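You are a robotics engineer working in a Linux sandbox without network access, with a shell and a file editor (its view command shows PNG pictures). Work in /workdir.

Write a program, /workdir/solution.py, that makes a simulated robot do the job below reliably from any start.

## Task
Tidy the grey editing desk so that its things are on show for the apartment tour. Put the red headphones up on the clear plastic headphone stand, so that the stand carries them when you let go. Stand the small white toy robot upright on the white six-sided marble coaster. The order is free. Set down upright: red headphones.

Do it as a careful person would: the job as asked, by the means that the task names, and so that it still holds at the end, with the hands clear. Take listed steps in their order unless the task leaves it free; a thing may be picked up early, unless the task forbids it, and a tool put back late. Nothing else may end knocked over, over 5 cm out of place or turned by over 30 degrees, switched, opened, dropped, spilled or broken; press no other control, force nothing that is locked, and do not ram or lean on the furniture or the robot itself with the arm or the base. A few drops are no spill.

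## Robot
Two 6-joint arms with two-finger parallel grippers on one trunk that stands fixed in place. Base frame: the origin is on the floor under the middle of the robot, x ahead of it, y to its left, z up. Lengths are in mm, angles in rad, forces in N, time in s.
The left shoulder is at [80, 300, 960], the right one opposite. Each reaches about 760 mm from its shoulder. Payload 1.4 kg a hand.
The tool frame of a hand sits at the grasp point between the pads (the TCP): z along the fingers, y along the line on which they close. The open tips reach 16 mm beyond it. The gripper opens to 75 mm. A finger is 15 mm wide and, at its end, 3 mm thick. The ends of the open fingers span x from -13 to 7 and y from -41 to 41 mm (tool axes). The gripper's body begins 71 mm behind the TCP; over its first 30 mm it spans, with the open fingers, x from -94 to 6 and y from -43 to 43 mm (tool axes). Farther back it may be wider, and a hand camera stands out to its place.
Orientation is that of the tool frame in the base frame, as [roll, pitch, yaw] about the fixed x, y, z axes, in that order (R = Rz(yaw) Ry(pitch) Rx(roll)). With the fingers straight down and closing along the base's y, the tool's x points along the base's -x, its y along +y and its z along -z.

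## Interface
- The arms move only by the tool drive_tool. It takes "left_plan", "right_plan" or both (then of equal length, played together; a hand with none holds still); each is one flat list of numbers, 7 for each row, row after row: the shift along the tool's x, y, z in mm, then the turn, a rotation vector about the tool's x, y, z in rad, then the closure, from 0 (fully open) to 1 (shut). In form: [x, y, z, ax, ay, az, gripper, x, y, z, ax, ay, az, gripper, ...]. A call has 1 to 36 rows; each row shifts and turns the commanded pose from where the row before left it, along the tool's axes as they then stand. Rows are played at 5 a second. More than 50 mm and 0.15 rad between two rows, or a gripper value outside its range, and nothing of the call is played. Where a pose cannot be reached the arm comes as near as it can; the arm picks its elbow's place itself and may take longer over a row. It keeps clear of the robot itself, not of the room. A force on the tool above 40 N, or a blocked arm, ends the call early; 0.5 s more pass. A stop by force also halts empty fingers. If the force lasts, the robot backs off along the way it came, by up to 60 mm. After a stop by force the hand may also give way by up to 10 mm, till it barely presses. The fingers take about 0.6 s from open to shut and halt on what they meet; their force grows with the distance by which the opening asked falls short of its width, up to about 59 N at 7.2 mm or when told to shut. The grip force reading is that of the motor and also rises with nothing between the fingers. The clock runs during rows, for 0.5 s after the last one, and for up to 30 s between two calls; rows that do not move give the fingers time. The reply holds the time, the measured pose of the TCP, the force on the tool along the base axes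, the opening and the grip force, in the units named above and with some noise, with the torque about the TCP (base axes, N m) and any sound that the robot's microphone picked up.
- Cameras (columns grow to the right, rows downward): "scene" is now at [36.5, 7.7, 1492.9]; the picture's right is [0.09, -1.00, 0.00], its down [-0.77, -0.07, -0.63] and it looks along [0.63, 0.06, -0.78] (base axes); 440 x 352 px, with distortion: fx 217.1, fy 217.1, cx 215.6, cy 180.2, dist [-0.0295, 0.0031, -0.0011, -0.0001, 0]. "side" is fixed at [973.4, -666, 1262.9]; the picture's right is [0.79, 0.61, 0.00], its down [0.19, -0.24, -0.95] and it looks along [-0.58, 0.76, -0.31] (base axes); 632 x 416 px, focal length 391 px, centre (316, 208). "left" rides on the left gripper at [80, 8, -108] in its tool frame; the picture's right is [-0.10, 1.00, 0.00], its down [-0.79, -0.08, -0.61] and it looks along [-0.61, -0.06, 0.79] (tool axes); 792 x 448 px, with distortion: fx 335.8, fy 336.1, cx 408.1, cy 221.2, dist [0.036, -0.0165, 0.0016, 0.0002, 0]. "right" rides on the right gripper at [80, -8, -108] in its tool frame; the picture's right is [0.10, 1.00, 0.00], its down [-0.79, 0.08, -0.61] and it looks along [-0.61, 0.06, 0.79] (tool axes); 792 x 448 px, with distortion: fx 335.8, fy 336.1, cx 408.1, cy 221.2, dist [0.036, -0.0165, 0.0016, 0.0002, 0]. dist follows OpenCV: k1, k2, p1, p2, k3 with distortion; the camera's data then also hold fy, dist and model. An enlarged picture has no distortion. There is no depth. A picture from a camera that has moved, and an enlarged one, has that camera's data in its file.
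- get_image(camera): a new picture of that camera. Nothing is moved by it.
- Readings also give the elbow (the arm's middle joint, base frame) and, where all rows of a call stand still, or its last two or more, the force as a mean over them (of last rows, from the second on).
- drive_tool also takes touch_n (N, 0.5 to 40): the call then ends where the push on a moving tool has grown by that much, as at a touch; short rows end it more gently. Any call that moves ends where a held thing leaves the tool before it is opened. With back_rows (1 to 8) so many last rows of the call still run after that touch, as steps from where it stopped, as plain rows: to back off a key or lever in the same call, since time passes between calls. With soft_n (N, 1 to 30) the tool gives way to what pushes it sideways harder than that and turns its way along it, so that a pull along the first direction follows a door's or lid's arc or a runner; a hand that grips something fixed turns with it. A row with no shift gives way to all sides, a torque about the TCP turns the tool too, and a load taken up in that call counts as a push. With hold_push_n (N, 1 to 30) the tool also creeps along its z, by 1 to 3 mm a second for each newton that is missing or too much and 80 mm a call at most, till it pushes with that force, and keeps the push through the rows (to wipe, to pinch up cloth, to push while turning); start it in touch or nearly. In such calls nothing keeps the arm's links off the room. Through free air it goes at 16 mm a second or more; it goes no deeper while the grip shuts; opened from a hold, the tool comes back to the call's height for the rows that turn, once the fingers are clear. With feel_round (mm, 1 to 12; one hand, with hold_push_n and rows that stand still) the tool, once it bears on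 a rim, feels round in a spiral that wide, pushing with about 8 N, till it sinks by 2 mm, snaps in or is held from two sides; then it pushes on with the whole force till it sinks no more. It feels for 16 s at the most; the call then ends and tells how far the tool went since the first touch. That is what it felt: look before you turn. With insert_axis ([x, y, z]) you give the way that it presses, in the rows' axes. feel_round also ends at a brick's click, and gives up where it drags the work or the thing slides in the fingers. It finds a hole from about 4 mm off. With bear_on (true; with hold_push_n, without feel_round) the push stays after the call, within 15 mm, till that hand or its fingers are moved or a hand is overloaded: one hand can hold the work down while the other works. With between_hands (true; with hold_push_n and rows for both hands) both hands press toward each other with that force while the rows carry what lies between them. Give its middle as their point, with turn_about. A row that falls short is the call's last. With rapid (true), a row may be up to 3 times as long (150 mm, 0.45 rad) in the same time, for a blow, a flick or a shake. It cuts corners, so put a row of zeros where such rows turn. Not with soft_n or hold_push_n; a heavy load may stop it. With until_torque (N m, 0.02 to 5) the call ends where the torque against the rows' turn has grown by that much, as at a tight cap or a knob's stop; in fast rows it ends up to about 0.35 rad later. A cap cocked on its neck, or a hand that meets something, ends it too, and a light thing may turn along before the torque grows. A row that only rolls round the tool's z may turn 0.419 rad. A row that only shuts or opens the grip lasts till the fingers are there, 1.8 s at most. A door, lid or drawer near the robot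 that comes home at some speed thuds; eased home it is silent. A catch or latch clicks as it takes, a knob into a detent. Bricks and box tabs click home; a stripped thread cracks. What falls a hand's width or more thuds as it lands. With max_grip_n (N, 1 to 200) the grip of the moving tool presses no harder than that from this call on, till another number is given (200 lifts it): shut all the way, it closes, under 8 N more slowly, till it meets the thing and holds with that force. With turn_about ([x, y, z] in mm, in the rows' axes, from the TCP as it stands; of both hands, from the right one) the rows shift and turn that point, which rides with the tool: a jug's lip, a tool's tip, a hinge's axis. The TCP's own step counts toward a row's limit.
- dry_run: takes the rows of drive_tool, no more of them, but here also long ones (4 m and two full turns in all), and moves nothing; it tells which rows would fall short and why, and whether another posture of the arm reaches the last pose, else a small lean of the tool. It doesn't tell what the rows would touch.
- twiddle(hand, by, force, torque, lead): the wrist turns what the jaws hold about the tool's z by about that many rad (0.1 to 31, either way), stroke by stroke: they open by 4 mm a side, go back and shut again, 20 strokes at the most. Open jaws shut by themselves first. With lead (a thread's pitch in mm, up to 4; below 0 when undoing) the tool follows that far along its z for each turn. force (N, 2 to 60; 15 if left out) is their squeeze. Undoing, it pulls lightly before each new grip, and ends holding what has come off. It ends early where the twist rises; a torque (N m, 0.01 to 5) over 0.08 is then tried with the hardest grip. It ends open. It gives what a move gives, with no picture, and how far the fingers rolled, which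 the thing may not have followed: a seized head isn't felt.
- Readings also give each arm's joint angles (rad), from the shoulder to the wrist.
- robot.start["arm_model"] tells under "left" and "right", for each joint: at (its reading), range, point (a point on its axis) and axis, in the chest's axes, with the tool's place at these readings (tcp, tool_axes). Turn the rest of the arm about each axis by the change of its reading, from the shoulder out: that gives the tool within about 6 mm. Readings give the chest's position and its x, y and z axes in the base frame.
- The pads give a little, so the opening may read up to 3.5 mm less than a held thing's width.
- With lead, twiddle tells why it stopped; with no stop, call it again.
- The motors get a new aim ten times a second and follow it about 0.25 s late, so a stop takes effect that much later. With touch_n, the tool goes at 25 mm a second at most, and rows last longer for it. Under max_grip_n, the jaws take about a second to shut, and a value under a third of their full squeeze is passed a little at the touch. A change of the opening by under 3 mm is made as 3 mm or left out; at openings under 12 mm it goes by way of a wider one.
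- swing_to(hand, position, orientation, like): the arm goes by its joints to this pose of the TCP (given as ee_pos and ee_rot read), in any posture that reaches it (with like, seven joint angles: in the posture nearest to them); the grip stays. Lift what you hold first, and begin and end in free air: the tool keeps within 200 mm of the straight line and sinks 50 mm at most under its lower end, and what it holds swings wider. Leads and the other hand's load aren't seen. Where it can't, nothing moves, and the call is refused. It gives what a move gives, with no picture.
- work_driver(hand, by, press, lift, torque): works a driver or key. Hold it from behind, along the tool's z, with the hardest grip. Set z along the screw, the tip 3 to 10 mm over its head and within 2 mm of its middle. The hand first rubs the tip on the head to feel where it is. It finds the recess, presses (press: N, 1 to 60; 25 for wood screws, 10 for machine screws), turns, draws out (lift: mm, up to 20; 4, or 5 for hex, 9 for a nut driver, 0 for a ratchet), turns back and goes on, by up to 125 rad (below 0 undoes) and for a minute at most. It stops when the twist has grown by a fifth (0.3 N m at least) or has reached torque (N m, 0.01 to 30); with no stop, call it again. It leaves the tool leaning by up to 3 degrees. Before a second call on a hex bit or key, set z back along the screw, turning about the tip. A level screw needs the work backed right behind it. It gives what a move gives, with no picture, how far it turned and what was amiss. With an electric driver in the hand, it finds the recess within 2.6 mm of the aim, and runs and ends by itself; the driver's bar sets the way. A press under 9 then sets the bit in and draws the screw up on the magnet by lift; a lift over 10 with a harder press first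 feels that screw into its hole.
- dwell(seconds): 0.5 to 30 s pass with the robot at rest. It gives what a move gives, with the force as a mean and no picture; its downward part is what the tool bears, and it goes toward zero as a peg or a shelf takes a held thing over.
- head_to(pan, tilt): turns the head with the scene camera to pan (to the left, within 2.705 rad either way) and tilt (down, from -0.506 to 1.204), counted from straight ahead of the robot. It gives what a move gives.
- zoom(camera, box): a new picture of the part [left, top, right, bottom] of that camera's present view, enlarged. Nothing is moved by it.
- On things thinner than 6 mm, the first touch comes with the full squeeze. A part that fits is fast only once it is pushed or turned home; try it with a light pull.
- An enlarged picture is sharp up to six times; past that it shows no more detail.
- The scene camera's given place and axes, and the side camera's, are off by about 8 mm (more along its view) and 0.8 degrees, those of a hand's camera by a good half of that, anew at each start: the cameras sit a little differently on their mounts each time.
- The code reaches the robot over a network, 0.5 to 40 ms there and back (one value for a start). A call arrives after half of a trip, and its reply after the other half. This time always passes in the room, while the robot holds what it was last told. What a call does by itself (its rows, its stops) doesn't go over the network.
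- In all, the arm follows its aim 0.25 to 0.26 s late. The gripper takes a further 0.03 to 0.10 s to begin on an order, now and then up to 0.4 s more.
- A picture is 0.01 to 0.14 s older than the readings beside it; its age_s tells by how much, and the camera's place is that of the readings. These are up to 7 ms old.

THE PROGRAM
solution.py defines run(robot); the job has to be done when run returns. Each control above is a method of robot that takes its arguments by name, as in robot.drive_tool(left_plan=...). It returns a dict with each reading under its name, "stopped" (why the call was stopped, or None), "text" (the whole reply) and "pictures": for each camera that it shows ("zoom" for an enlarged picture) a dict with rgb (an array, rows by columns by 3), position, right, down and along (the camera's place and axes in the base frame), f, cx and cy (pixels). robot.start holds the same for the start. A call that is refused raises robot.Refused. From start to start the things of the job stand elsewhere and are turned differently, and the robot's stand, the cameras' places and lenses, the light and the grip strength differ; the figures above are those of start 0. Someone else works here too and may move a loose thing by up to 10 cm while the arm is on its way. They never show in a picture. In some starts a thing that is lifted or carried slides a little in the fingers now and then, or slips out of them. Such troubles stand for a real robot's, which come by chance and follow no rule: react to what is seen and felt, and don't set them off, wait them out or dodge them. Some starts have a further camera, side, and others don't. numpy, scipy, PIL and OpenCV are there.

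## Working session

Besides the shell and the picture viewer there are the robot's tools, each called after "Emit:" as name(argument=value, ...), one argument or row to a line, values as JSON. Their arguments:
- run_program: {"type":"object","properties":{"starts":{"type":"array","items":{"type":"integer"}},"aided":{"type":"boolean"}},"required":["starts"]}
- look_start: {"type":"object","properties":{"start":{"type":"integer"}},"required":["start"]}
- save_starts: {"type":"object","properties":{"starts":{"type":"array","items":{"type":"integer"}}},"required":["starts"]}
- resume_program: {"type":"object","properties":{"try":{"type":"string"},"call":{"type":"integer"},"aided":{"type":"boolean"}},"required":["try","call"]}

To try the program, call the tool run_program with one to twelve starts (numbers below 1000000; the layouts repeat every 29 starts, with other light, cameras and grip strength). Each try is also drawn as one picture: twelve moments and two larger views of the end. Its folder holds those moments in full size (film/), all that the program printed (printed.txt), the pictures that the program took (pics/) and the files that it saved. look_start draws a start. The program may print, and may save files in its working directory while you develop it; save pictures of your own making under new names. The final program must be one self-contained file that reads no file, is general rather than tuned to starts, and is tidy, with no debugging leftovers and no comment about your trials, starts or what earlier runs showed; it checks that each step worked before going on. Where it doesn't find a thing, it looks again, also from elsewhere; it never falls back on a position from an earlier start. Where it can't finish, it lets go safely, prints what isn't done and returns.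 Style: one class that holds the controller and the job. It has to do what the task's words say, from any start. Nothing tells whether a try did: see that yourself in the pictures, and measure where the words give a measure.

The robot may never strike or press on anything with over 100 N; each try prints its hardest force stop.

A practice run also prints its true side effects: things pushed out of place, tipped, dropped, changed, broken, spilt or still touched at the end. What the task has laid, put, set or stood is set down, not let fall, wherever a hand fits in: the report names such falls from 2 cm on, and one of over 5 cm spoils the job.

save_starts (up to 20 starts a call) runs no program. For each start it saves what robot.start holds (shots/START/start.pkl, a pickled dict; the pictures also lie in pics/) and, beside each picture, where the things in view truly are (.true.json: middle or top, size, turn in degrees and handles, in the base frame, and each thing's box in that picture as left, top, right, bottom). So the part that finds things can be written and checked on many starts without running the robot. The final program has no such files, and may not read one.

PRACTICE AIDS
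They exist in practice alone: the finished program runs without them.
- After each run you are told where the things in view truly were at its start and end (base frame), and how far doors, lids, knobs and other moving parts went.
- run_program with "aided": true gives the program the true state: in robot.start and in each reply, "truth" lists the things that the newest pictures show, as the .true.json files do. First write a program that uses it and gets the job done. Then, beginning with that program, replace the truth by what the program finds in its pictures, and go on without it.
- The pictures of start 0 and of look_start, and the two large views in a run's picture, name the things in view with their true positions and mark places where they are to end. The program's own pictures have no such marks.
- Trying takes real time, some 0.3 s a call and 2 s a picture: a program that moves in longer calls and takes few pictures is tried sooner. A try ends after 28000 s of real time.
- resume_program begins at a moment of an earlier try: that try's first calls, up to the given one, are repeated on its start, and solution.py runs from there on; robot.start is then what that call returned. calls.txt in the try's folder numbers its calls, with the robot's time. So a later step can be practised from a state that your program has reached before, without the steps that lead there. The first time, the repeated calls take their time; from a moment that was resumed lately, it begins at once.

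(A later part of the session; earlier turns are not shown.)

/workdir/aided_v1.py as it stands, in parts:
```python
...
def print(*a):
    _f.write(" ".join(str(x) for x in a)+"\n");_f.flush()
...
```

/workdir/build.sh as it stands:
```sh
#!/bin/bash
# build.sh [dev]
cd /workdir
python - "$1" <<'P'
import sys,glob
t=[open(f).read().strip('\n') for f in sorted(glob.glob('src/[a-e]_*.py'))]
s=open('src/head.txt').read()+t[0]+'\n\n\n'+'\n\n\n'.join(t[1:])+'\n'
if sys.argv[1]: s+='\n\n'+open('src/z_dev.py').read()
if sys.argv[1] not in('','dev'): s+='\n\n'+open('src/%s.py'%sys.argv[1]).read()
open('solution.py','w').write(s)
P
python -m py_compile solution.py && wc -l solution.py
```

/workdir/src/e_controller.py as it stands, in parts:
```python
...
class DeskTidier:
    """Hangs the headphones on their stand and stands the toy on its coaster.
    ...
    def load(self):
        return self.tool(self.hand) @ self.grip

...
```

```bash
cd /workdir; sed -n '208,232p;255,372p' runs/021_start1/dev.txt | grep -v -E 'search fingers|confirm|watch|locate|True (stand|coaster|headph)|is_on_base|-> [0-9.]+$' | sed 's/  */ /g; s/\[ /[/g' | cut -c1-175
```

```text
 72 -> left g0 stop None
 72 pick toy left 53
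 72 travel left
 73 drive left 11 t=74 [510.1 199.3 965.8] F [-2.9, 2.9, 0.8] gap 75.0 
 74 sight left toy 54 20
 75 search toy 50 0.77 [709.4 233.8 928.6] yaw -90 tilt 4.5 TRUE [709. 207. 917.] yaw -93 tilt 0 0.4s
 75 -> [707.9 236.6 908. ] yaw -90 tilt 0.0 bias [1.8 28.3 -19.7] lean [-1.8 1.8 3.6] mount 0.73
 76 drive left 13 t=78 [642.4 234.2 971.6] F [-0.8, -0.4, -0.4] gap 75.0 
 76 sight left toy 15 15
 77 search toy 30 0.76 [709.2 238.5 910.2] yaw -91 tilt 0.8 TRUE [709. 207. 917.] yaw -93 tilt 0 0.3s
 77 -> [707.9 236.6 908. ] yaw -91 tilt 0.0 bias [-0.2 27. -22.6] lean [-1.6 1.3 3.1] mount 0.73
 78 drive left 4 t=79 [669.1 238. 954.1] F [-7.9, 0.7, -0.8] gap 75.0 
 78 sight left toy 12 10
 79 search toy 30 0.76 [707.9 236.2 907.2] yaw -91 tilt 0.4 TRUE [709. 207. 917.] yaw -93 tilt 0 0.3s
 79 -> [707.9 236.6 908. ] yaw -91 tilt 0.0 bias [0.1 27.5 -21.5] lean [-1.5 1.6 2.9] mount 0.73
 80 drive left 4 t=81 [704.6 235.4 937.7] F [-8.9, 0.8, -0.8] gap 75.0 
 81 drive left 4 t=84 [704.9 236.8 938. ] F [-4.8, 0.8, -1.1] gap 52.5 
 81 STALE coaster [-6. -50. 0.]
 81 draw_clear
 82 drive left 4 t=85 [694.6 238.1 940.3] F [-2.5, 0.2, -4.3] gap 52.5 load [696.1 238.1 910.2] yaw -92 tilt 2.9 TRUE [697. 210. 918.] yaw -93 tilt 3 
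 83 drive left 4 t=87 [696.9 237.9 971.4] F [-5.1, 1.2, -2.1] gap 5.0 load [700. 237.7 941.4] yaw -91 tilt 0.2 TRUE [629. 196. 880.] yaw -90 tilt 88 !!! ['stopped in row 4 (le
 83 XX draw_clear the toy slipped out of the fingers
 89 -> left g25 stop [485.2 83.3 808. ] yaw 119 tilt 0.0
 89 pick toy left 53
 89 travel left
 90 drive left 11 t=108 [517.1 205.8 963.5] F [-8.6, 4.7, -2.5] gap 74.9 
 91 sight left toy 54 20
 92 search toy 50 0.73 [628.7 222.3 867.7] yaw -87 tilt 89.7 TRUE [629. 196. 880.] yaw -90 tilt 88 0.6s
 92 -> [628.7 222.3 879. ] yaw -87 tilt 89.7 bias [0.1 27.5 -10.2] lean [-1.5 1.6 2.9] mount 0.74
 93 drive left 5 t=110 [553.4 215.4 936.8] F [-6.5, 1.2, -1.2] gap 74.9 
 93 sight left toy 15 15
 94 search toy 30 0.69 [629.7 225. 878.4] yaw -87 tilt 89.7 TRUE [629. 196. 880.] yaw -90 tilt 88 0.3s
 94 -> [628.7 222.3 879. ] yaw -87 tilt 89.7 bias [-0.9 24.8 -9.6] lean [-1.5 1.6 2.9] mount 0.74
 95 drive left 4 t=112 [576.9 219. 912.9] F [-10.6, 2.7, -2.4] gap 74.9 
 95 sight left toy 12 10
 96 search toy 30 0.56 [628.6 221. 878.2] yaw -88 tilt 86.8 TRUE [629. 196. 880.] yaw -90 tilt 88 0.3s
 96 -> [628.7 222.3 879. ] yaw -88 tilt 86.8 bias [-0.8 26.1 -8.8] lean [-1.5 1.6 2.9] mount 0.74
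 97 drive left 4 t=114 [600.7 220.9 886.1] F [-8.4, 2.7, -1.7] gap 74.9 
 98 drive left 1 t=115 [600.8 221.7 885.5] F [-4.9, -0.6, 1.1] gap 74.9 
 99 drive left 4 t=117 [599.9 221.8 884.3] F [-3.0, 1.3, 0.1] gap 53.0 
 99 put_aside
 99 draw_clear
100 drive left 4 t=118 [589.2 224. 891.1] F [0.4, 0.8, -3.2] gap 53.0 load [617.7 224.6 884.5] yaw -88 tilt 84.2 TRUE [618. 199. 884.] yaw -90 tilt 85 
101 drive left 3 t=120 [594.4 222. 915.6] F [-1.6, 0.0, -5.2] gap 53.0 load [623.2 222.5 910.3] yaw -88 tilt 86.8 TRUE [623. 198. 909.] yaw -90 tilt 88 
101 carry
103 search toy 17 0.66 [625.4 222.7 910.1] yaw -88 tilt 90.8 TRUE [623. 198. 909.] yaw -90 tilt 88 0.2s
103 come_down
104 drive left 12 t=123 [499.8 121.9 839.7] F [1.3, -0.2, 2.1] gap 53.0 load [530.9 122.2 835.2] yaw -88 tilt 92.5 TRUE [531. 102. 837.] yaw -90 tilt 89 
105 drive left 8 t=125 [490.8 124.2 844.6] F [-4.4, 3.0, 0.5] gap 53.0 load [519.1 115.4 834.4] yaw -114 tilt 81.1 TRUE [521. 97. 839.] yaw -117 tilt 77 
107 search toy 17 0.50 [528. 114.7 829.2] yaw -115 tilt 81.8 TRUE [521. 97. 839.] yaw -117 tilt 77 0.2s
107 search toy 84 0.49 [519.9 120.6 829. ] yaw -110 tilt 72.3 TRUE [521. 97. 839.] yaw -117 tilt 77 0.4s
108 drive left 8 t=128 [490.5 118.9 857.6] F [-5.0, 4.7, -0.9] gap 53.0 load [512.1 106.6 840.8] yaw -147 tilt 63.4 TRUE [516. 86. 847.] yaw -150 tilt 60 
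110 search toy 17 0.57 [511.6 106.8 841.8] yaw -147 tilt 63.5 TRUE [516. 86. 847.] yaw -150 tilt 60 0.2s
111 drive left 7 t=130 [489.1 110. 867.9] F [-3.5, 5.1, 0.2] gap 53.0 load [503.8 98.8 846. ] yaw 175 tilt 44.5 TRUE [509. 77. 852.] yaw 174 tilt 41 
113 search toy 17 0.59 [504.7 97.9 843.8] yaw 176 tilt 44.8 TRUE [509. 77. 852.] yaw 174 tilt 41 0.2s
114 drive left 7 t=133 [485.7 96. 874.6] F [-0.2, 2.0, 0.5] gap 53.0 load [493.7 89.9 847.4] yaw 143 tilt 22.1 TRUE [500. 68. 853.] yaw 144 tilt 18 
116 search toy 17 0.47 [506.8 99.9 833.4] yaw 144 tilt 21.0 TRUE [500. 68. 853.] yaw 144 tilt 18 0.2s
117 drive left 7 t=135 [480.3 82.9 868.6] F [3.4, -5.4, -2.6] gap 53.0 load [485.1 86.8 837.2] yaw 121 tilt 1.4 TRUE [491. 63. 844.] yaw 121 tilt 6 
119 search toy 17 0.54 [495.4 93.5 836.2] yaw 120 tilt 20.7 TRUE [491. 63. 844.] yaw 121 tilt 6 0.2s
119 search toy 84 0.53 [493.9 95.8 836.2] yaw 122 tilt 21.7 TRUE [491. 63. 844.] yaw 121 tilt 6 0.3s
119 -> [485.2 83.3 848. ] yaw 119 tilt 0.0 > [485.2 83.3 808. ] yaw 119 tilt 0.0
119 set_down
120 drive left 2 t=137 [481.4 80.3 865.1] F [2.5, -2.6, -1.3] gap 53.0 load [486.3 82.8 834.2] yaw 120 tilt 1.3 TRUE [493. 60. 841.] yaw 121 tilt 4 
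121 drive left 1 t=138 [481.4 80.3 860.9] F [1.4, -2.7, 0.2] gap 53.0 load [485.9 82.5 829.9] yaw 119 tilt 0.6 TRUE [491. 59. 836.] yaw 120 tilt 4 
123 search toy 17 0.56 [496.8 90. 828.7] yaw 119 tilt 20.0 TRUE [491. 59. 836.] yaw 120 tilt 4 0.2s
123 lower 808.0
124 drive left 1 t=139 [481.9 79.3 858.6] F [0.3, -0.4, 1.5] gap 53.0 load [486.7 81.6 827.7] yaw 119 tilt 0.9 TRUE [492. 58. 835.] yaw 120 tilt 4 
125 drive left 1 t=139 [481.3 80.5 851.6] F [-3.9, 3.9, 1.6] gap 53.0 load [486.1 82.9 820.7] yaw 119 tilt 0.7 TRUE [491. 59. 828.] yaw 120 tilt 4 
126 drive left 1 t=140 [480.6 80.2 845.9] F [0.7, -0.2, 0.6] gap 53.0 load [485.4 82.6 815. ] yaw 119 tilt 0.7 TRUE [491. 59. 822.] yaw 120 tilt 4 
127 drive left 1 t=141 [481.1 80. 840.1] F [-0.1, 0.7, 0.6] gap 53.0 load [485.9 82.4 809.2] yaw 119 tilt 0.7 TRUE [492. 59. 816.] yaw 120 tilt 4 
128 drive left 1 t=142 [481.2 79.6 834.3] F [0.5, -1.2, 0.6] gap 53.0 load [486. 81.9 803.4] yaw 119 tilt 0.8 TRUE [492. 59. 810.] yaw 120 tilt 4 
129 drive left 1 t=142 [483.1 78.8 832.6] F [-1.3, 1.1, 2.2] gap 53.0 load [488.2 80.9 801.8] yaw 119 tilt 1.6 TRUE [494. 57. 809.] yaw 120 tilt 3 
130 drive left 1 t=143 [484. 78.1 832.1] F [-0.2, 0.1, 4.1] gap 53.0 load [489.6 80.1 801.3] yaw 119 tilt 2.4 TRUE [495. 56. 809.] yaw 120 tilt 3 
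130 let_go
131 drive left 4 t=145 [482.8 79.3 826.5] F [-0.3, 1.1, 1.0] gap 74.9 
132 drive left 8 t=147 [429.6 52.9 875.1] F [1.1, 0.8, -2.4] gap 74.9 
132 survey toy
132 clear_hands
132 travel left
133 drive left 31 t=154 [330. 356.8 971. ] F [2.5, 0.1, 1.0] gap 74.9 
136 search toy 24 0.30 [513.6 69. 807.9] yaw -146 tilt 5.0 TRUE [496. 58. 808.] yaw 121 tilt 0 0.2s
136 search toy 252 0.18 [499.6 71.4 788.5] yaw 18 tilt 91.1 TRUE [496. 58. 808.] yaw 121 tilt 0 0.6s
136 -> False toy [489.6 80.1 801.3] yaw 119 tilt 2.4 TRUE [496. 58. 808.] yaw 121 tilt 0
137 search toy 72 0.67 [518.6 67.2 808. ] yaw 124 tilt 0.9 TRUE [496. 58. 808.] yaw 121 tilt 0 0.6s
137 search toy 756 0.43 [763.1 217.9 896.4] yaw -120 tilt 88.4 TRUE [496. 58. 808.] yaw 121 tilt 0 5.7s
138 search toy 24 0.65 [519.7 67.4 807. ] yaw 120 tilt 0.6 TRUE [496. 58. 808.] yaw 121 tilt 0 0.2s
138 search toy 252 0.24 [536.1 58.8 779.7] yaw 119 tilt 86.3 TRUE [496. 58. 808.] yaw 121 tilt 0 0.5s
138 -> True toy [519.7 67.4 807.1] yaw 120 tilt 0.7 TRUE [496. 58. 808.] yaw 121 tilt 0
138 -> False off [-62.2 186.9 -11.8]
138 plan toy
138 -> right g16 stop None
138 pick toy right 53
138 travel right
139 drive right 13 t=165 [403.8 -3.8 861.2] F [-1.1, -0.8, 3.5] gap 75.0 
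140 sight right toy 54 54
141 search toy 50 0.76 [494. 87.5 813.8] yaw 121 tilt 4.5 TRUE [496. 58. 808.] yaw 121 tilt 0 0.5s
141 -> [519.7 67.4 808. ] yaw 121 tilt 0.0 bias [27.1 3.1 -16.1] lean [2.4 -0.1 4.4] mount 0.72
142 drive right 7 t=168 [462. 34. 868.1] F [-4.3, -5.2, 2.0] gap 75.0 
142 sight right toy 15 15
143 search toy 30 0.66 [520.2 67.6 806.3] yaw 120 tilt 0.6 TRUE [496. 58. 808.] yaw 121 tilt 0 0.3s
143 -> [519.7 67.4 808. ] yaw 120 tilt 0.0 bias [26. 2.9 -15. ] lean [2.6 -0.5 4.1] mount 0.72
144 drive right 4 t=170 [484.5 49.6 853.4] F [-4.4, -3.3, 1.1] gap 75.0 
144 sight right toy 12 10
145 search toy 30 0.65 [522.6 65.3 806.1] yaw 120 tilt 0.4 TRUE [496. 58. 808.] yaw 121 tilt 0 0.4s
145 -> [519.7 67.4 808. ] yaw 120 tilt 0.0 bias [23.3 5.2 -12.8] lean [2.6 -0.1 4. ] mount 0.72
146 drive right 4 t=172 [518.5 64.7 837.7] F [-3.8, -3.0, 2.4] gap 75.0 
147 drive right 4 t=174 [518.5 65.4 837.3] F [-0.9, -1.2, 1.8] gap 53.0 
147 draw_clear
148 drive right 4 t=175 [509.4 59. 851.3] F [2.7, 1.4, -3.4] gap 53.0 load [509.9 60.3 821.9] yaw 120 tilt 1.8 TRUE [486. 50. 821.] yaw 121 tilt 2 
149 drive right 2 t=176 [509.9 60. 863.3] F [3.3, 3.0, -2.2] gap 53.0 load [510.8 61.7 834. ] yaw 120 tilt 0.6 TRUE [487. 51. 833.] yaw 121 tilt 1 
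149 carry
151 search toy 17 0.57 [509.9 60.2 833.2] yaw 122 tilt 1.0 TRUE [487. 51. 833.] yaw 121 tilt 1 0.2s
151 search coaster 6 0.28 [576.6 -89.8 765.6] yaw 2 tilt 0.5 TRUE [565. -80. 765.] yaw 62 tilt 0 0.1s
151 search coaster 0 0.00 None TRUE [565. -80. 765.] yaw 62 tilt 0 0.0s
151 -> False coaster [581.8 -119.5 765.3] yaw 8 tilt 0.8 TRUE [565. -80. 765.] yaw 62 tilt 0
151 come_down
152 drive right 6 t=179 [550.2 -33.2 884.9] F [1.7, 0.7, -0.5] gap 27.5 load [550.4 -32.4 854.8] yaw 120 tilt 1.3 TRUE [455. -31. 790.] yaw 40 tilt 95 !!! ['stopped in row 6 (
152 XX carry the toy slipped out of the fingers
152 survey toy
152 clear_hands
```

```bash
cd /workdir; for f in runs/0*/dev.txt; do n=$(grep -c "XX.*slipped out" $f); [ "$n" != 0 ] && echo $f $(grep "^ *[0-9]* XX.*slipped out" $f | awk '{print $1":"$5}' | tr '\n' ' '); done; python - <<'P'
import pickle
L=pickle.load(open('runs/021_start1/log.pkl','rb'))
for i in (80,81,82,98,99,100,103,146,147,148,151,177,202):
    c,k,r,_=L[i]
    if c!='drive_tool':continue
    h='left' if 'left_plan' in k else 'right'
    print(i+1,h,r[h+'_finger_gap'],r[h+'_grasp_force'],{a:b for a,b in k.items() if 'plan' not in a},r['stopped'],[l for l in r['text'].split('\n') if 'heard' in l])
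P
```

```text
runs/011_start24/dev.txt 81:toy 107:toy
runs/015_start201/dev.txt 265:toy
runs/015_start203/dev.txt 76:toy
runs/016_start201/dev.txt 25:headphones
runs/016_start24/dev.txt 27:headphones
runs/016_start26/dev.txt 29:headphones
runs/017_start211/dev.txt 71:toy
runs/021_start1/dev.txt 83:toy 152:toy 178:toy 203:toy
81 left 52.5 30.3 {'max_grip_n': 30} None []
82 left 52.5 29.8 {} None []
83 left 5.0 0.1 {} stopped in row 4 (left hand): the held thing left the tool; the commanded pose is now the measured one []
99 left 53.0 30.5 {'max_grip_n': 30} None []
100 left 53.0 30.9 {} None []
101 left 53.0 30.5 {} None []
104 left 53.0 30.7 {} None []
147 right 53.0 30.9 {'max_grip_n': 30} None []
148 right 53.0 30.8 {} None []
149 right 53.0 30.5 {} None []
152 right 27.5 0.0 {} stopped in row 6 (right hand): the held thing left the tool; the commanded pose is now the measured one []
178 left 0.0 7.0 {} stopped in row 7 (left hand): the held thing left the tool; the commanded pose is now the measured one []
203 right 27.7 0.1 {} stopped in row 8 (right hand): the held thing left the tool; the commanded pose is now the measured one []
```

```bash
cd /workdir; cat > src/blind.py <<'P'
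# ======== development only: the head's wide views are skipped, so things have to be found from the hands
_outlooks = DeskTidier.outlooks
def outlooks(self):
    for k, view in enumerate(_outlooks(self)):
        if k >= 4: yield view
DeskTidier.outlooks = outlooks
P
./build.sh blind
```

```text
1487 solution.py
```

Emit:
run_program(
  starts=[3,20],
  aided=true,
)

```text
start 3: the program ran to its end; ended at 223 s after 200 calls; force stops 0; side effects: none; picture: runs/022_start3/film.png
truly, at the start (base frame, mm): red headphones middle [460.0, -7.0, 794.0], turned 45.0 degrees; headphone stand middle [793.0, -255.0, 880.0], turned 108.0 degrees; toy robot middle [709.0, 136.0, 917.0], turned -93.0 degrees; marble coaster middle [599.0, -214.0, 765.0], turned 138.0 degrees; wide video plug middle [308.0, 380.0, 764.0], turned -148.0 degrees; left monitor middle [392.0, 544.0, 935.0], turned -26.0 degrees; memory stick middle [244.0, 495.0, 864.0], turned -41.0 degrees; charging cable middle [616.0, 270.0, 763.0]; left monitor screen middle [383.0, 528.0, 1080.0], turned to -0.0 degrees (shut -2.0, open 18.0); left desk drawer middle [139.0, 376.0, 683.0], slid to 0.0 (shut 0.0, open 300.0); left white drawer middle [228.0, 601.0, 792.0], slid to 0.0 (shut 0.0, open 180.0); right desk drawer middle [595.0, -80.0, 683.0], slid to 0.0 (shut 0.0, open 180.0); right monitor middle [779.0, 157.0, 935.0], turned -66.0 degrees; right monitor screen middle [762.0, 150.0, 1080.0], turned to -0.0 degrees (shut -2.0, open 18.0)
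truly, at the end (base frame, mm): red headphones middle [793.0, -255.0, 905.0], turned 73.0 degrees; headphone stand middle [793.0, -254.0, 880.0], turned 108.0 degrees; toy robot middle [605.0, -213.0, 819.0], turned -77.0 degrees; marble coaster middle [599.0, -214.0, 765.0], turned 138.0 degrees; wide video plug middle [308.0, 380.0, 764.0], turned -148.0 degrees; memory stick middle [244.0, 495.0, 864.0], turned -41.0 degrees; left monitor screen middle [383.0, 528.0, 1080.0], turned to -0.0 degrees (shut -2.0, open 18.0); left monitor middle [392.0, 544.0, 935.0], turned -26.0 degrees; left white drawer middle [228.0, 601.0, 792.0], slid to 0.0 (shut 0.0, open 180.0); left desk drawer middle [139.0, 376.0, 683.0], slid to 0.0 (shut 0.0, open 300.0); charging cable middle [616.0, 270.0, 763.0]; right desk drawer middle [595.0, -80.0, 683.0], slid to 0.0 (shut 0.0, open 180.0)
truly, parts that move: left monitor screen turns from -2 (shut) to 18 (open) degrees: -0 at the start, -0 to -0 on the way, -0 at the end; left desk drawer slides from 0 (shut) to 300 (open) mm: 0 at the start, 0 to 0 on the way, 0 at the end; left white drawer slides from 0 (shut) to 180 (open) mm: 0 at the start, 0 to 0 on the way, 0 at the end; right desk drawer slides from 0 (shut) to 180 (open) mm: 0 at the start, 0 to 0 on the way, 0 at the end; right monitor screen turns from -2 (shut) to 18 (open) degrees: -0 at the start, -0.1 to -0 on the way, -0.1 at the end; left monitor power button slides from 0 (shut) to 2 (open) mm: -0 at the start, -0 to -0 on the way, -0 at the end; right white drawer slides from 0 (shut) to 180 (open) mm: 0 at the start, 0 to 0 on the way, 0 at the end; right monitor power button slides from 0 (shut) to 2 (open) mm: -0 at the start, -0 to -0 on the way, -0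 at the end
Setback: the toy slipped out of the fingers.
Done: the headphones on the stand.
Done: the toy on the coaster.
calls 200 cpu 66

start 20: the program ran to its end; ended at 123 s after 123 calls; force stops 0; side effects: none; picture: runs/022_start20/film.png
truly, at the start (base frame, mm): red headphones middle [460.0, -7.0, 794.0], turned 45.0 degrees; headphone stand middle [797.0, -272.0, 880.0], turned -171.0 degrees; toy robot middle [709.0, 136.0, 917.0], turned -93.0 degrees; marble coaster middle [640.0, -185.0, 765.0], turned 124.0 degrees; video cable middle [426.0, 398.0, 763.0]; wide video plug middle [308.0, 380.0, 764.0], turned -148.0 degrees; left monitor middle [392.0, 544.0, 935.0], turned -26.0 degrees; memory stick middle [244.0, 495.0, 864.0], turned -41.0 degrees; charging cable middle [616.0, 270.0, 763.0]; left monitor screen middle [383.0, 528.0, 1080.0], turned to -0.0 degrees (shut -2.0, open 18.0); left desk drawer middle [139.0, 376.0, 683.0], slid to 0.0 (shut 0.0, open 300.0); left white drawer middle [228.0, 601.0, 792.0], slid to 0.0 (shut 0.0, open 180.0); right desk drawer middle [595.0, -80.0, 683.0], slid to 0.0 (shut 0.0, open 180.0); card reader middle [228.0, 621.0, 868.0], turned -57.0 degrees; right monitor middle [779.0, 157.0, 935.0], turned -66.0 degrees; right monitor screen middle [762.0, 150.0, 1080.0], turned to -0.0 degrees (shut -2.0, open 18.0)
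truly, at the end (base frame, mm): red headphones middle [792.0, -271.0, 904.0], turned 87.0 degrees; headphone stand middle [797.0, -272.0, 880.0], turned -171.0 degrees; toy robot middle [633.0, -177.0, 819.0], turned -131.0 degrees; marble coaster middle [640.0, -185.0, 765.0], turned 124.0 degrees; memory stick middle [244.0, 495.0, 864.0], turned -41.0 degrees; wide video plug middle [308.0, 380.0, 764.0], turned -148.0 degrees; left monitor screen middle [383.0, 528.0, 1080.0], turned to -0.0 degrees (shut -2.0, open 18.0); left monitor middle [392.0, 544.0, 935.0], turned -26.0 degrees; video cable middle [426.0, 398.0, 763.0]; card reader middle [228.0, 621.0, 868.0], turned -57.0 degrees; left white drawer middle [228.0, 601.0, 792.0], slid to 0.0 (shut 0.0, open 180.0); left desk drawer middle [139.0, 376.0, 683.0], slid to 0.0 (shut 0.0, open 300.0); charging cable middle [616.0, 270.0, 763.0]; right desk drawer middle [595.0, -80.0, 683.0], slid to 0.0 (shut 0.0, open 180.0)
truly, parts that move: left monitor screen turns from -2 (shut) to 18 (open) degrees: -0 at the start, -0 to -0 on the way, -0 at the end; left desk drawer slides from 0 (shut) to 300 (open) mm: 0 at the start, 0 to 0 on the way, 0 at the end; left white drawer slides from 0 (shut) to 180 (open) mm: 0 at the start, 0 to 0 on the way, 0 at the end; right desk drawer slides from 0 (shut) to 180 (open) mm: 0 at the start, 0 to 0 on the way, 0 at the end; right monitor screen turns from -2 (shut) to 18 (open) degrees: -0 at the start, -0.1 to -0 on the way, -0.1 at the end; left monitor power button slides from 0 (shut) to 2 (open) mm: -0 at the start, -0 to -0 on the way, -0 at the end; right white drawer slides from 0 (shut) to 180 (open) mm: 0 at the start, 0 to 0 on the way, 0 at the end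; right monitor power button slides from 0 (shut) to 2 (open) mm: -0 at the start, -0 to -0 on the way, -0 at the end
Done: the headphones on the stand.
Done: the toy on the coaster.
calls 123 cpu 30
```

```bash
cd /workdir; cat > st4.py <<'P'
import glob,pickle,re,numpy as np
tot=0;ev=0;ntry=0
for d in sorted(glob.glob('runs/01[0-579]_*')+glob.glob('runs/02*')):
    try: L=pickle.load(open(d+'/log.pkl','rb'))
    except Exception: continue
    t0=None;ntry+=1
    for i,e in enumerate(L):
        c,k,r=e[:3]
        if c!='drive_tool':continue
        h='left' if 'left_plan' in k else 'right'
        if k.get('max_grip_n',200)<100 and r[h+'_finger_gap']>20: t0=r['time_s'];p0=np.array(r[h+'_ee_pos']);hh=h;n=0;continue
        if t0 is not None and h==hh:
            n+=1
            if 'left the tool' in r['text'] or r[h+'_finger_gap']<20:
                rows=np.array(k[h+'_plan']).reshape(-1,7)
                print(d,i+1,'dt %.1f'%(r['time_s']-t0),'call',n,'moved',(np.array(r[h+'_ee_pos'])-p0).round(),r['stopped'][:18],'of',len(rows),'step %.0f'%np.linalg.norm(rows[:,:3],axis=1).max(),'gap',r[h+'_finger_gap'])
                tot+=r['time_s']-t0;ev+=1;t0=None
            elif r[h+'_finger_gap']>65: tot+=r['time_s']-t0;t0=None
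print(ntry,tot,ev)
P
python st4.py
```

```text
runs/011_start24 76 dt 5.3 call 3 moved [ -43. -143.   52.] stopped in row 8 ( of 8 step 27 gap 30.5
runs/011_start24 102 dt 4.9 call 3 moved [  78. -101.   64.] stopped in row 7 ( of 7 step 26 gap 28.3Traceback (most recent call last):
  File "/workdir/st4.py", line 16, in <module>
    print(d,i+1,'dt %.1f'%(r['time_s']-t0),'call',n,'moved',(np.array(r[h+'_ee_pos'])-p0).round(),r['stopped'][:18],'of',len(rows),'step %.0f'%np.linalg.norm(rows[:,:3],axis=1).max(),'gap',r[h+'_finger_gap'])
                                                                                                  ~~~~~~~~~~~~^^^^^
TypeError: 'NoneType' object is not subscriptable
```

```bash
cd /workdir; sed -i "s/r\['stopped'\]\[:18\]/str(r['stopped'])[:18]/" st4.py; python st4.py; grep -E 'XX|!!!|-> (left|right) g' runs/022_start3/dev.txt | sed 's/  */ /g; s/\[ /[/g' | cut -c1-200
```

```text
runs/011_start24 76 dt 5.3 call 3 moved [ -43. -143.   52.] stopped in row 8 ( of 8 step 27 gap 30.5
runs/011_start24 102 dt 4.9 call 3 moved [  78. -101.   64.] stopped in row 7 ( of 7 step 26 gap 28.3
runs/014_start11 29 dt 10.2 call 4 moved [ -63. -216.   19.] None of 11 step 23 gap 0.0
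runs/014_start12 29 dt 9.7 call 4 moved [ -55. -168.   36.] None of 8 step 26 gap 0.0
runs/014_start15 33 dt 12.0 call 5 moved [ -54. -306.  -46.] None of 11 step 25 gap 0.0
runs/014_start2 29 dt 9.8 call 4 moved [ -46. -198.   64.] None of 9 step 27 gap 0.0
runs/014_start6 30 dt 10.0 call 4 moved [ -41. -159.   57.] None of 8 step 22 gap 0.0
runs/014_start7 26 dt 8.1 call 3 moved [ -38. -113.   42.] None of 11 step 25 gap 0.0
runs/015_start201 265 dt 6.3 call 3 moved [ -22. -106.   46.] stopped in row 6 ( of 7 step 25 gap 6.5
runs/015_start203 76 dt 5.4 call 3 moved [ -15. -110.   55.] stopped in row 6 ( of 6 step 26 gap 28.1
runs/017_start211 71 dt 4.5 call 2 moved [-7. -0. 37.] stopped in row 4 ( of 4 step 8 gap 0.0
runs/021_start1 83 dt 3.6 call 2 moved [-8.  1. 33.] stopped in row 4 ( of 4 step 8 gap 5.0
runs/021_start1 152 dt 4.8 call 3 moved [ 32. -99.  48.] stopped in row 6 ( of 6 step 23 gap 27.5
runs/021_start1 178 dt 6.9 call 3 moved [ 30. -11.  61.] stopped in row 7 ( of 8 step 9 gap 0.0
runs/021_start1 203 dt 6.1 call 3 moved [-19.  20.  67.] stopped in row 8 ( of 8 step 8 gap 27.7
runs/022_start3 103 dt 4.9 call 3 moved [-63. -53.  39.] stopped in row 5 ( of 15 step 27 gap 17.4
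72 1546.1999999999998 16
 40 -> right g3 stop None
 89 -> left g4 stop None
103 drive left 15 t=114 [633. 111.4 983.6] F [-2.0, 0.3, -1.7] gap 17.4 load [636.3 111.1 957.2] yaw -92 tilt 0.4 TRUE [693. 121. 886.] yaw -80 tilt 78 !!! ['stopped in row 5 (left hand): the held thi
103 XX come_down the toy slipped out of the fingers
103 XX carry the toy slipped out of the fingers
120 -> left g450 stop [450.2 30.4 779. ] yaw -149 tilt 86.0
158 -> right g0 stop None
```

```bash
cd /workdir; sed -i 's/^_WHAT, _ROWS, _STOP = .*/_WHAT, _ROWS, _STOP = "toy", (1, 16), False/' src/inject.py; ./build.sh inject; cat summ2.py
```

```text
1504 solution.py
import sys,glob,re,collections
for d in sorted(glob.glob('runs/%s_start*'%sys.argv[1])):
    t=open(d+'/printed.txt').read();c=collections.Counter(l[:90] for l in t.split('\n') if l.startswith(('Setback','Not done')))
    s=''
    try:
        D=open(d+'/dev.txt').read().split('\n')
        big=[(l.split()[0],l.split()[-1]) for l in D if re.match(r'^ *\d+ +-> [\d.]+$',l) and float(l.split()[-1])>9]
        s=str(big)+str([l.split('->')[1].split(' stop')[0] for l in D if re.search(r'-> (left|right) g',l)])
    except FileNotFoundError:pass
    print(d[5:],s,dict(c))
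```

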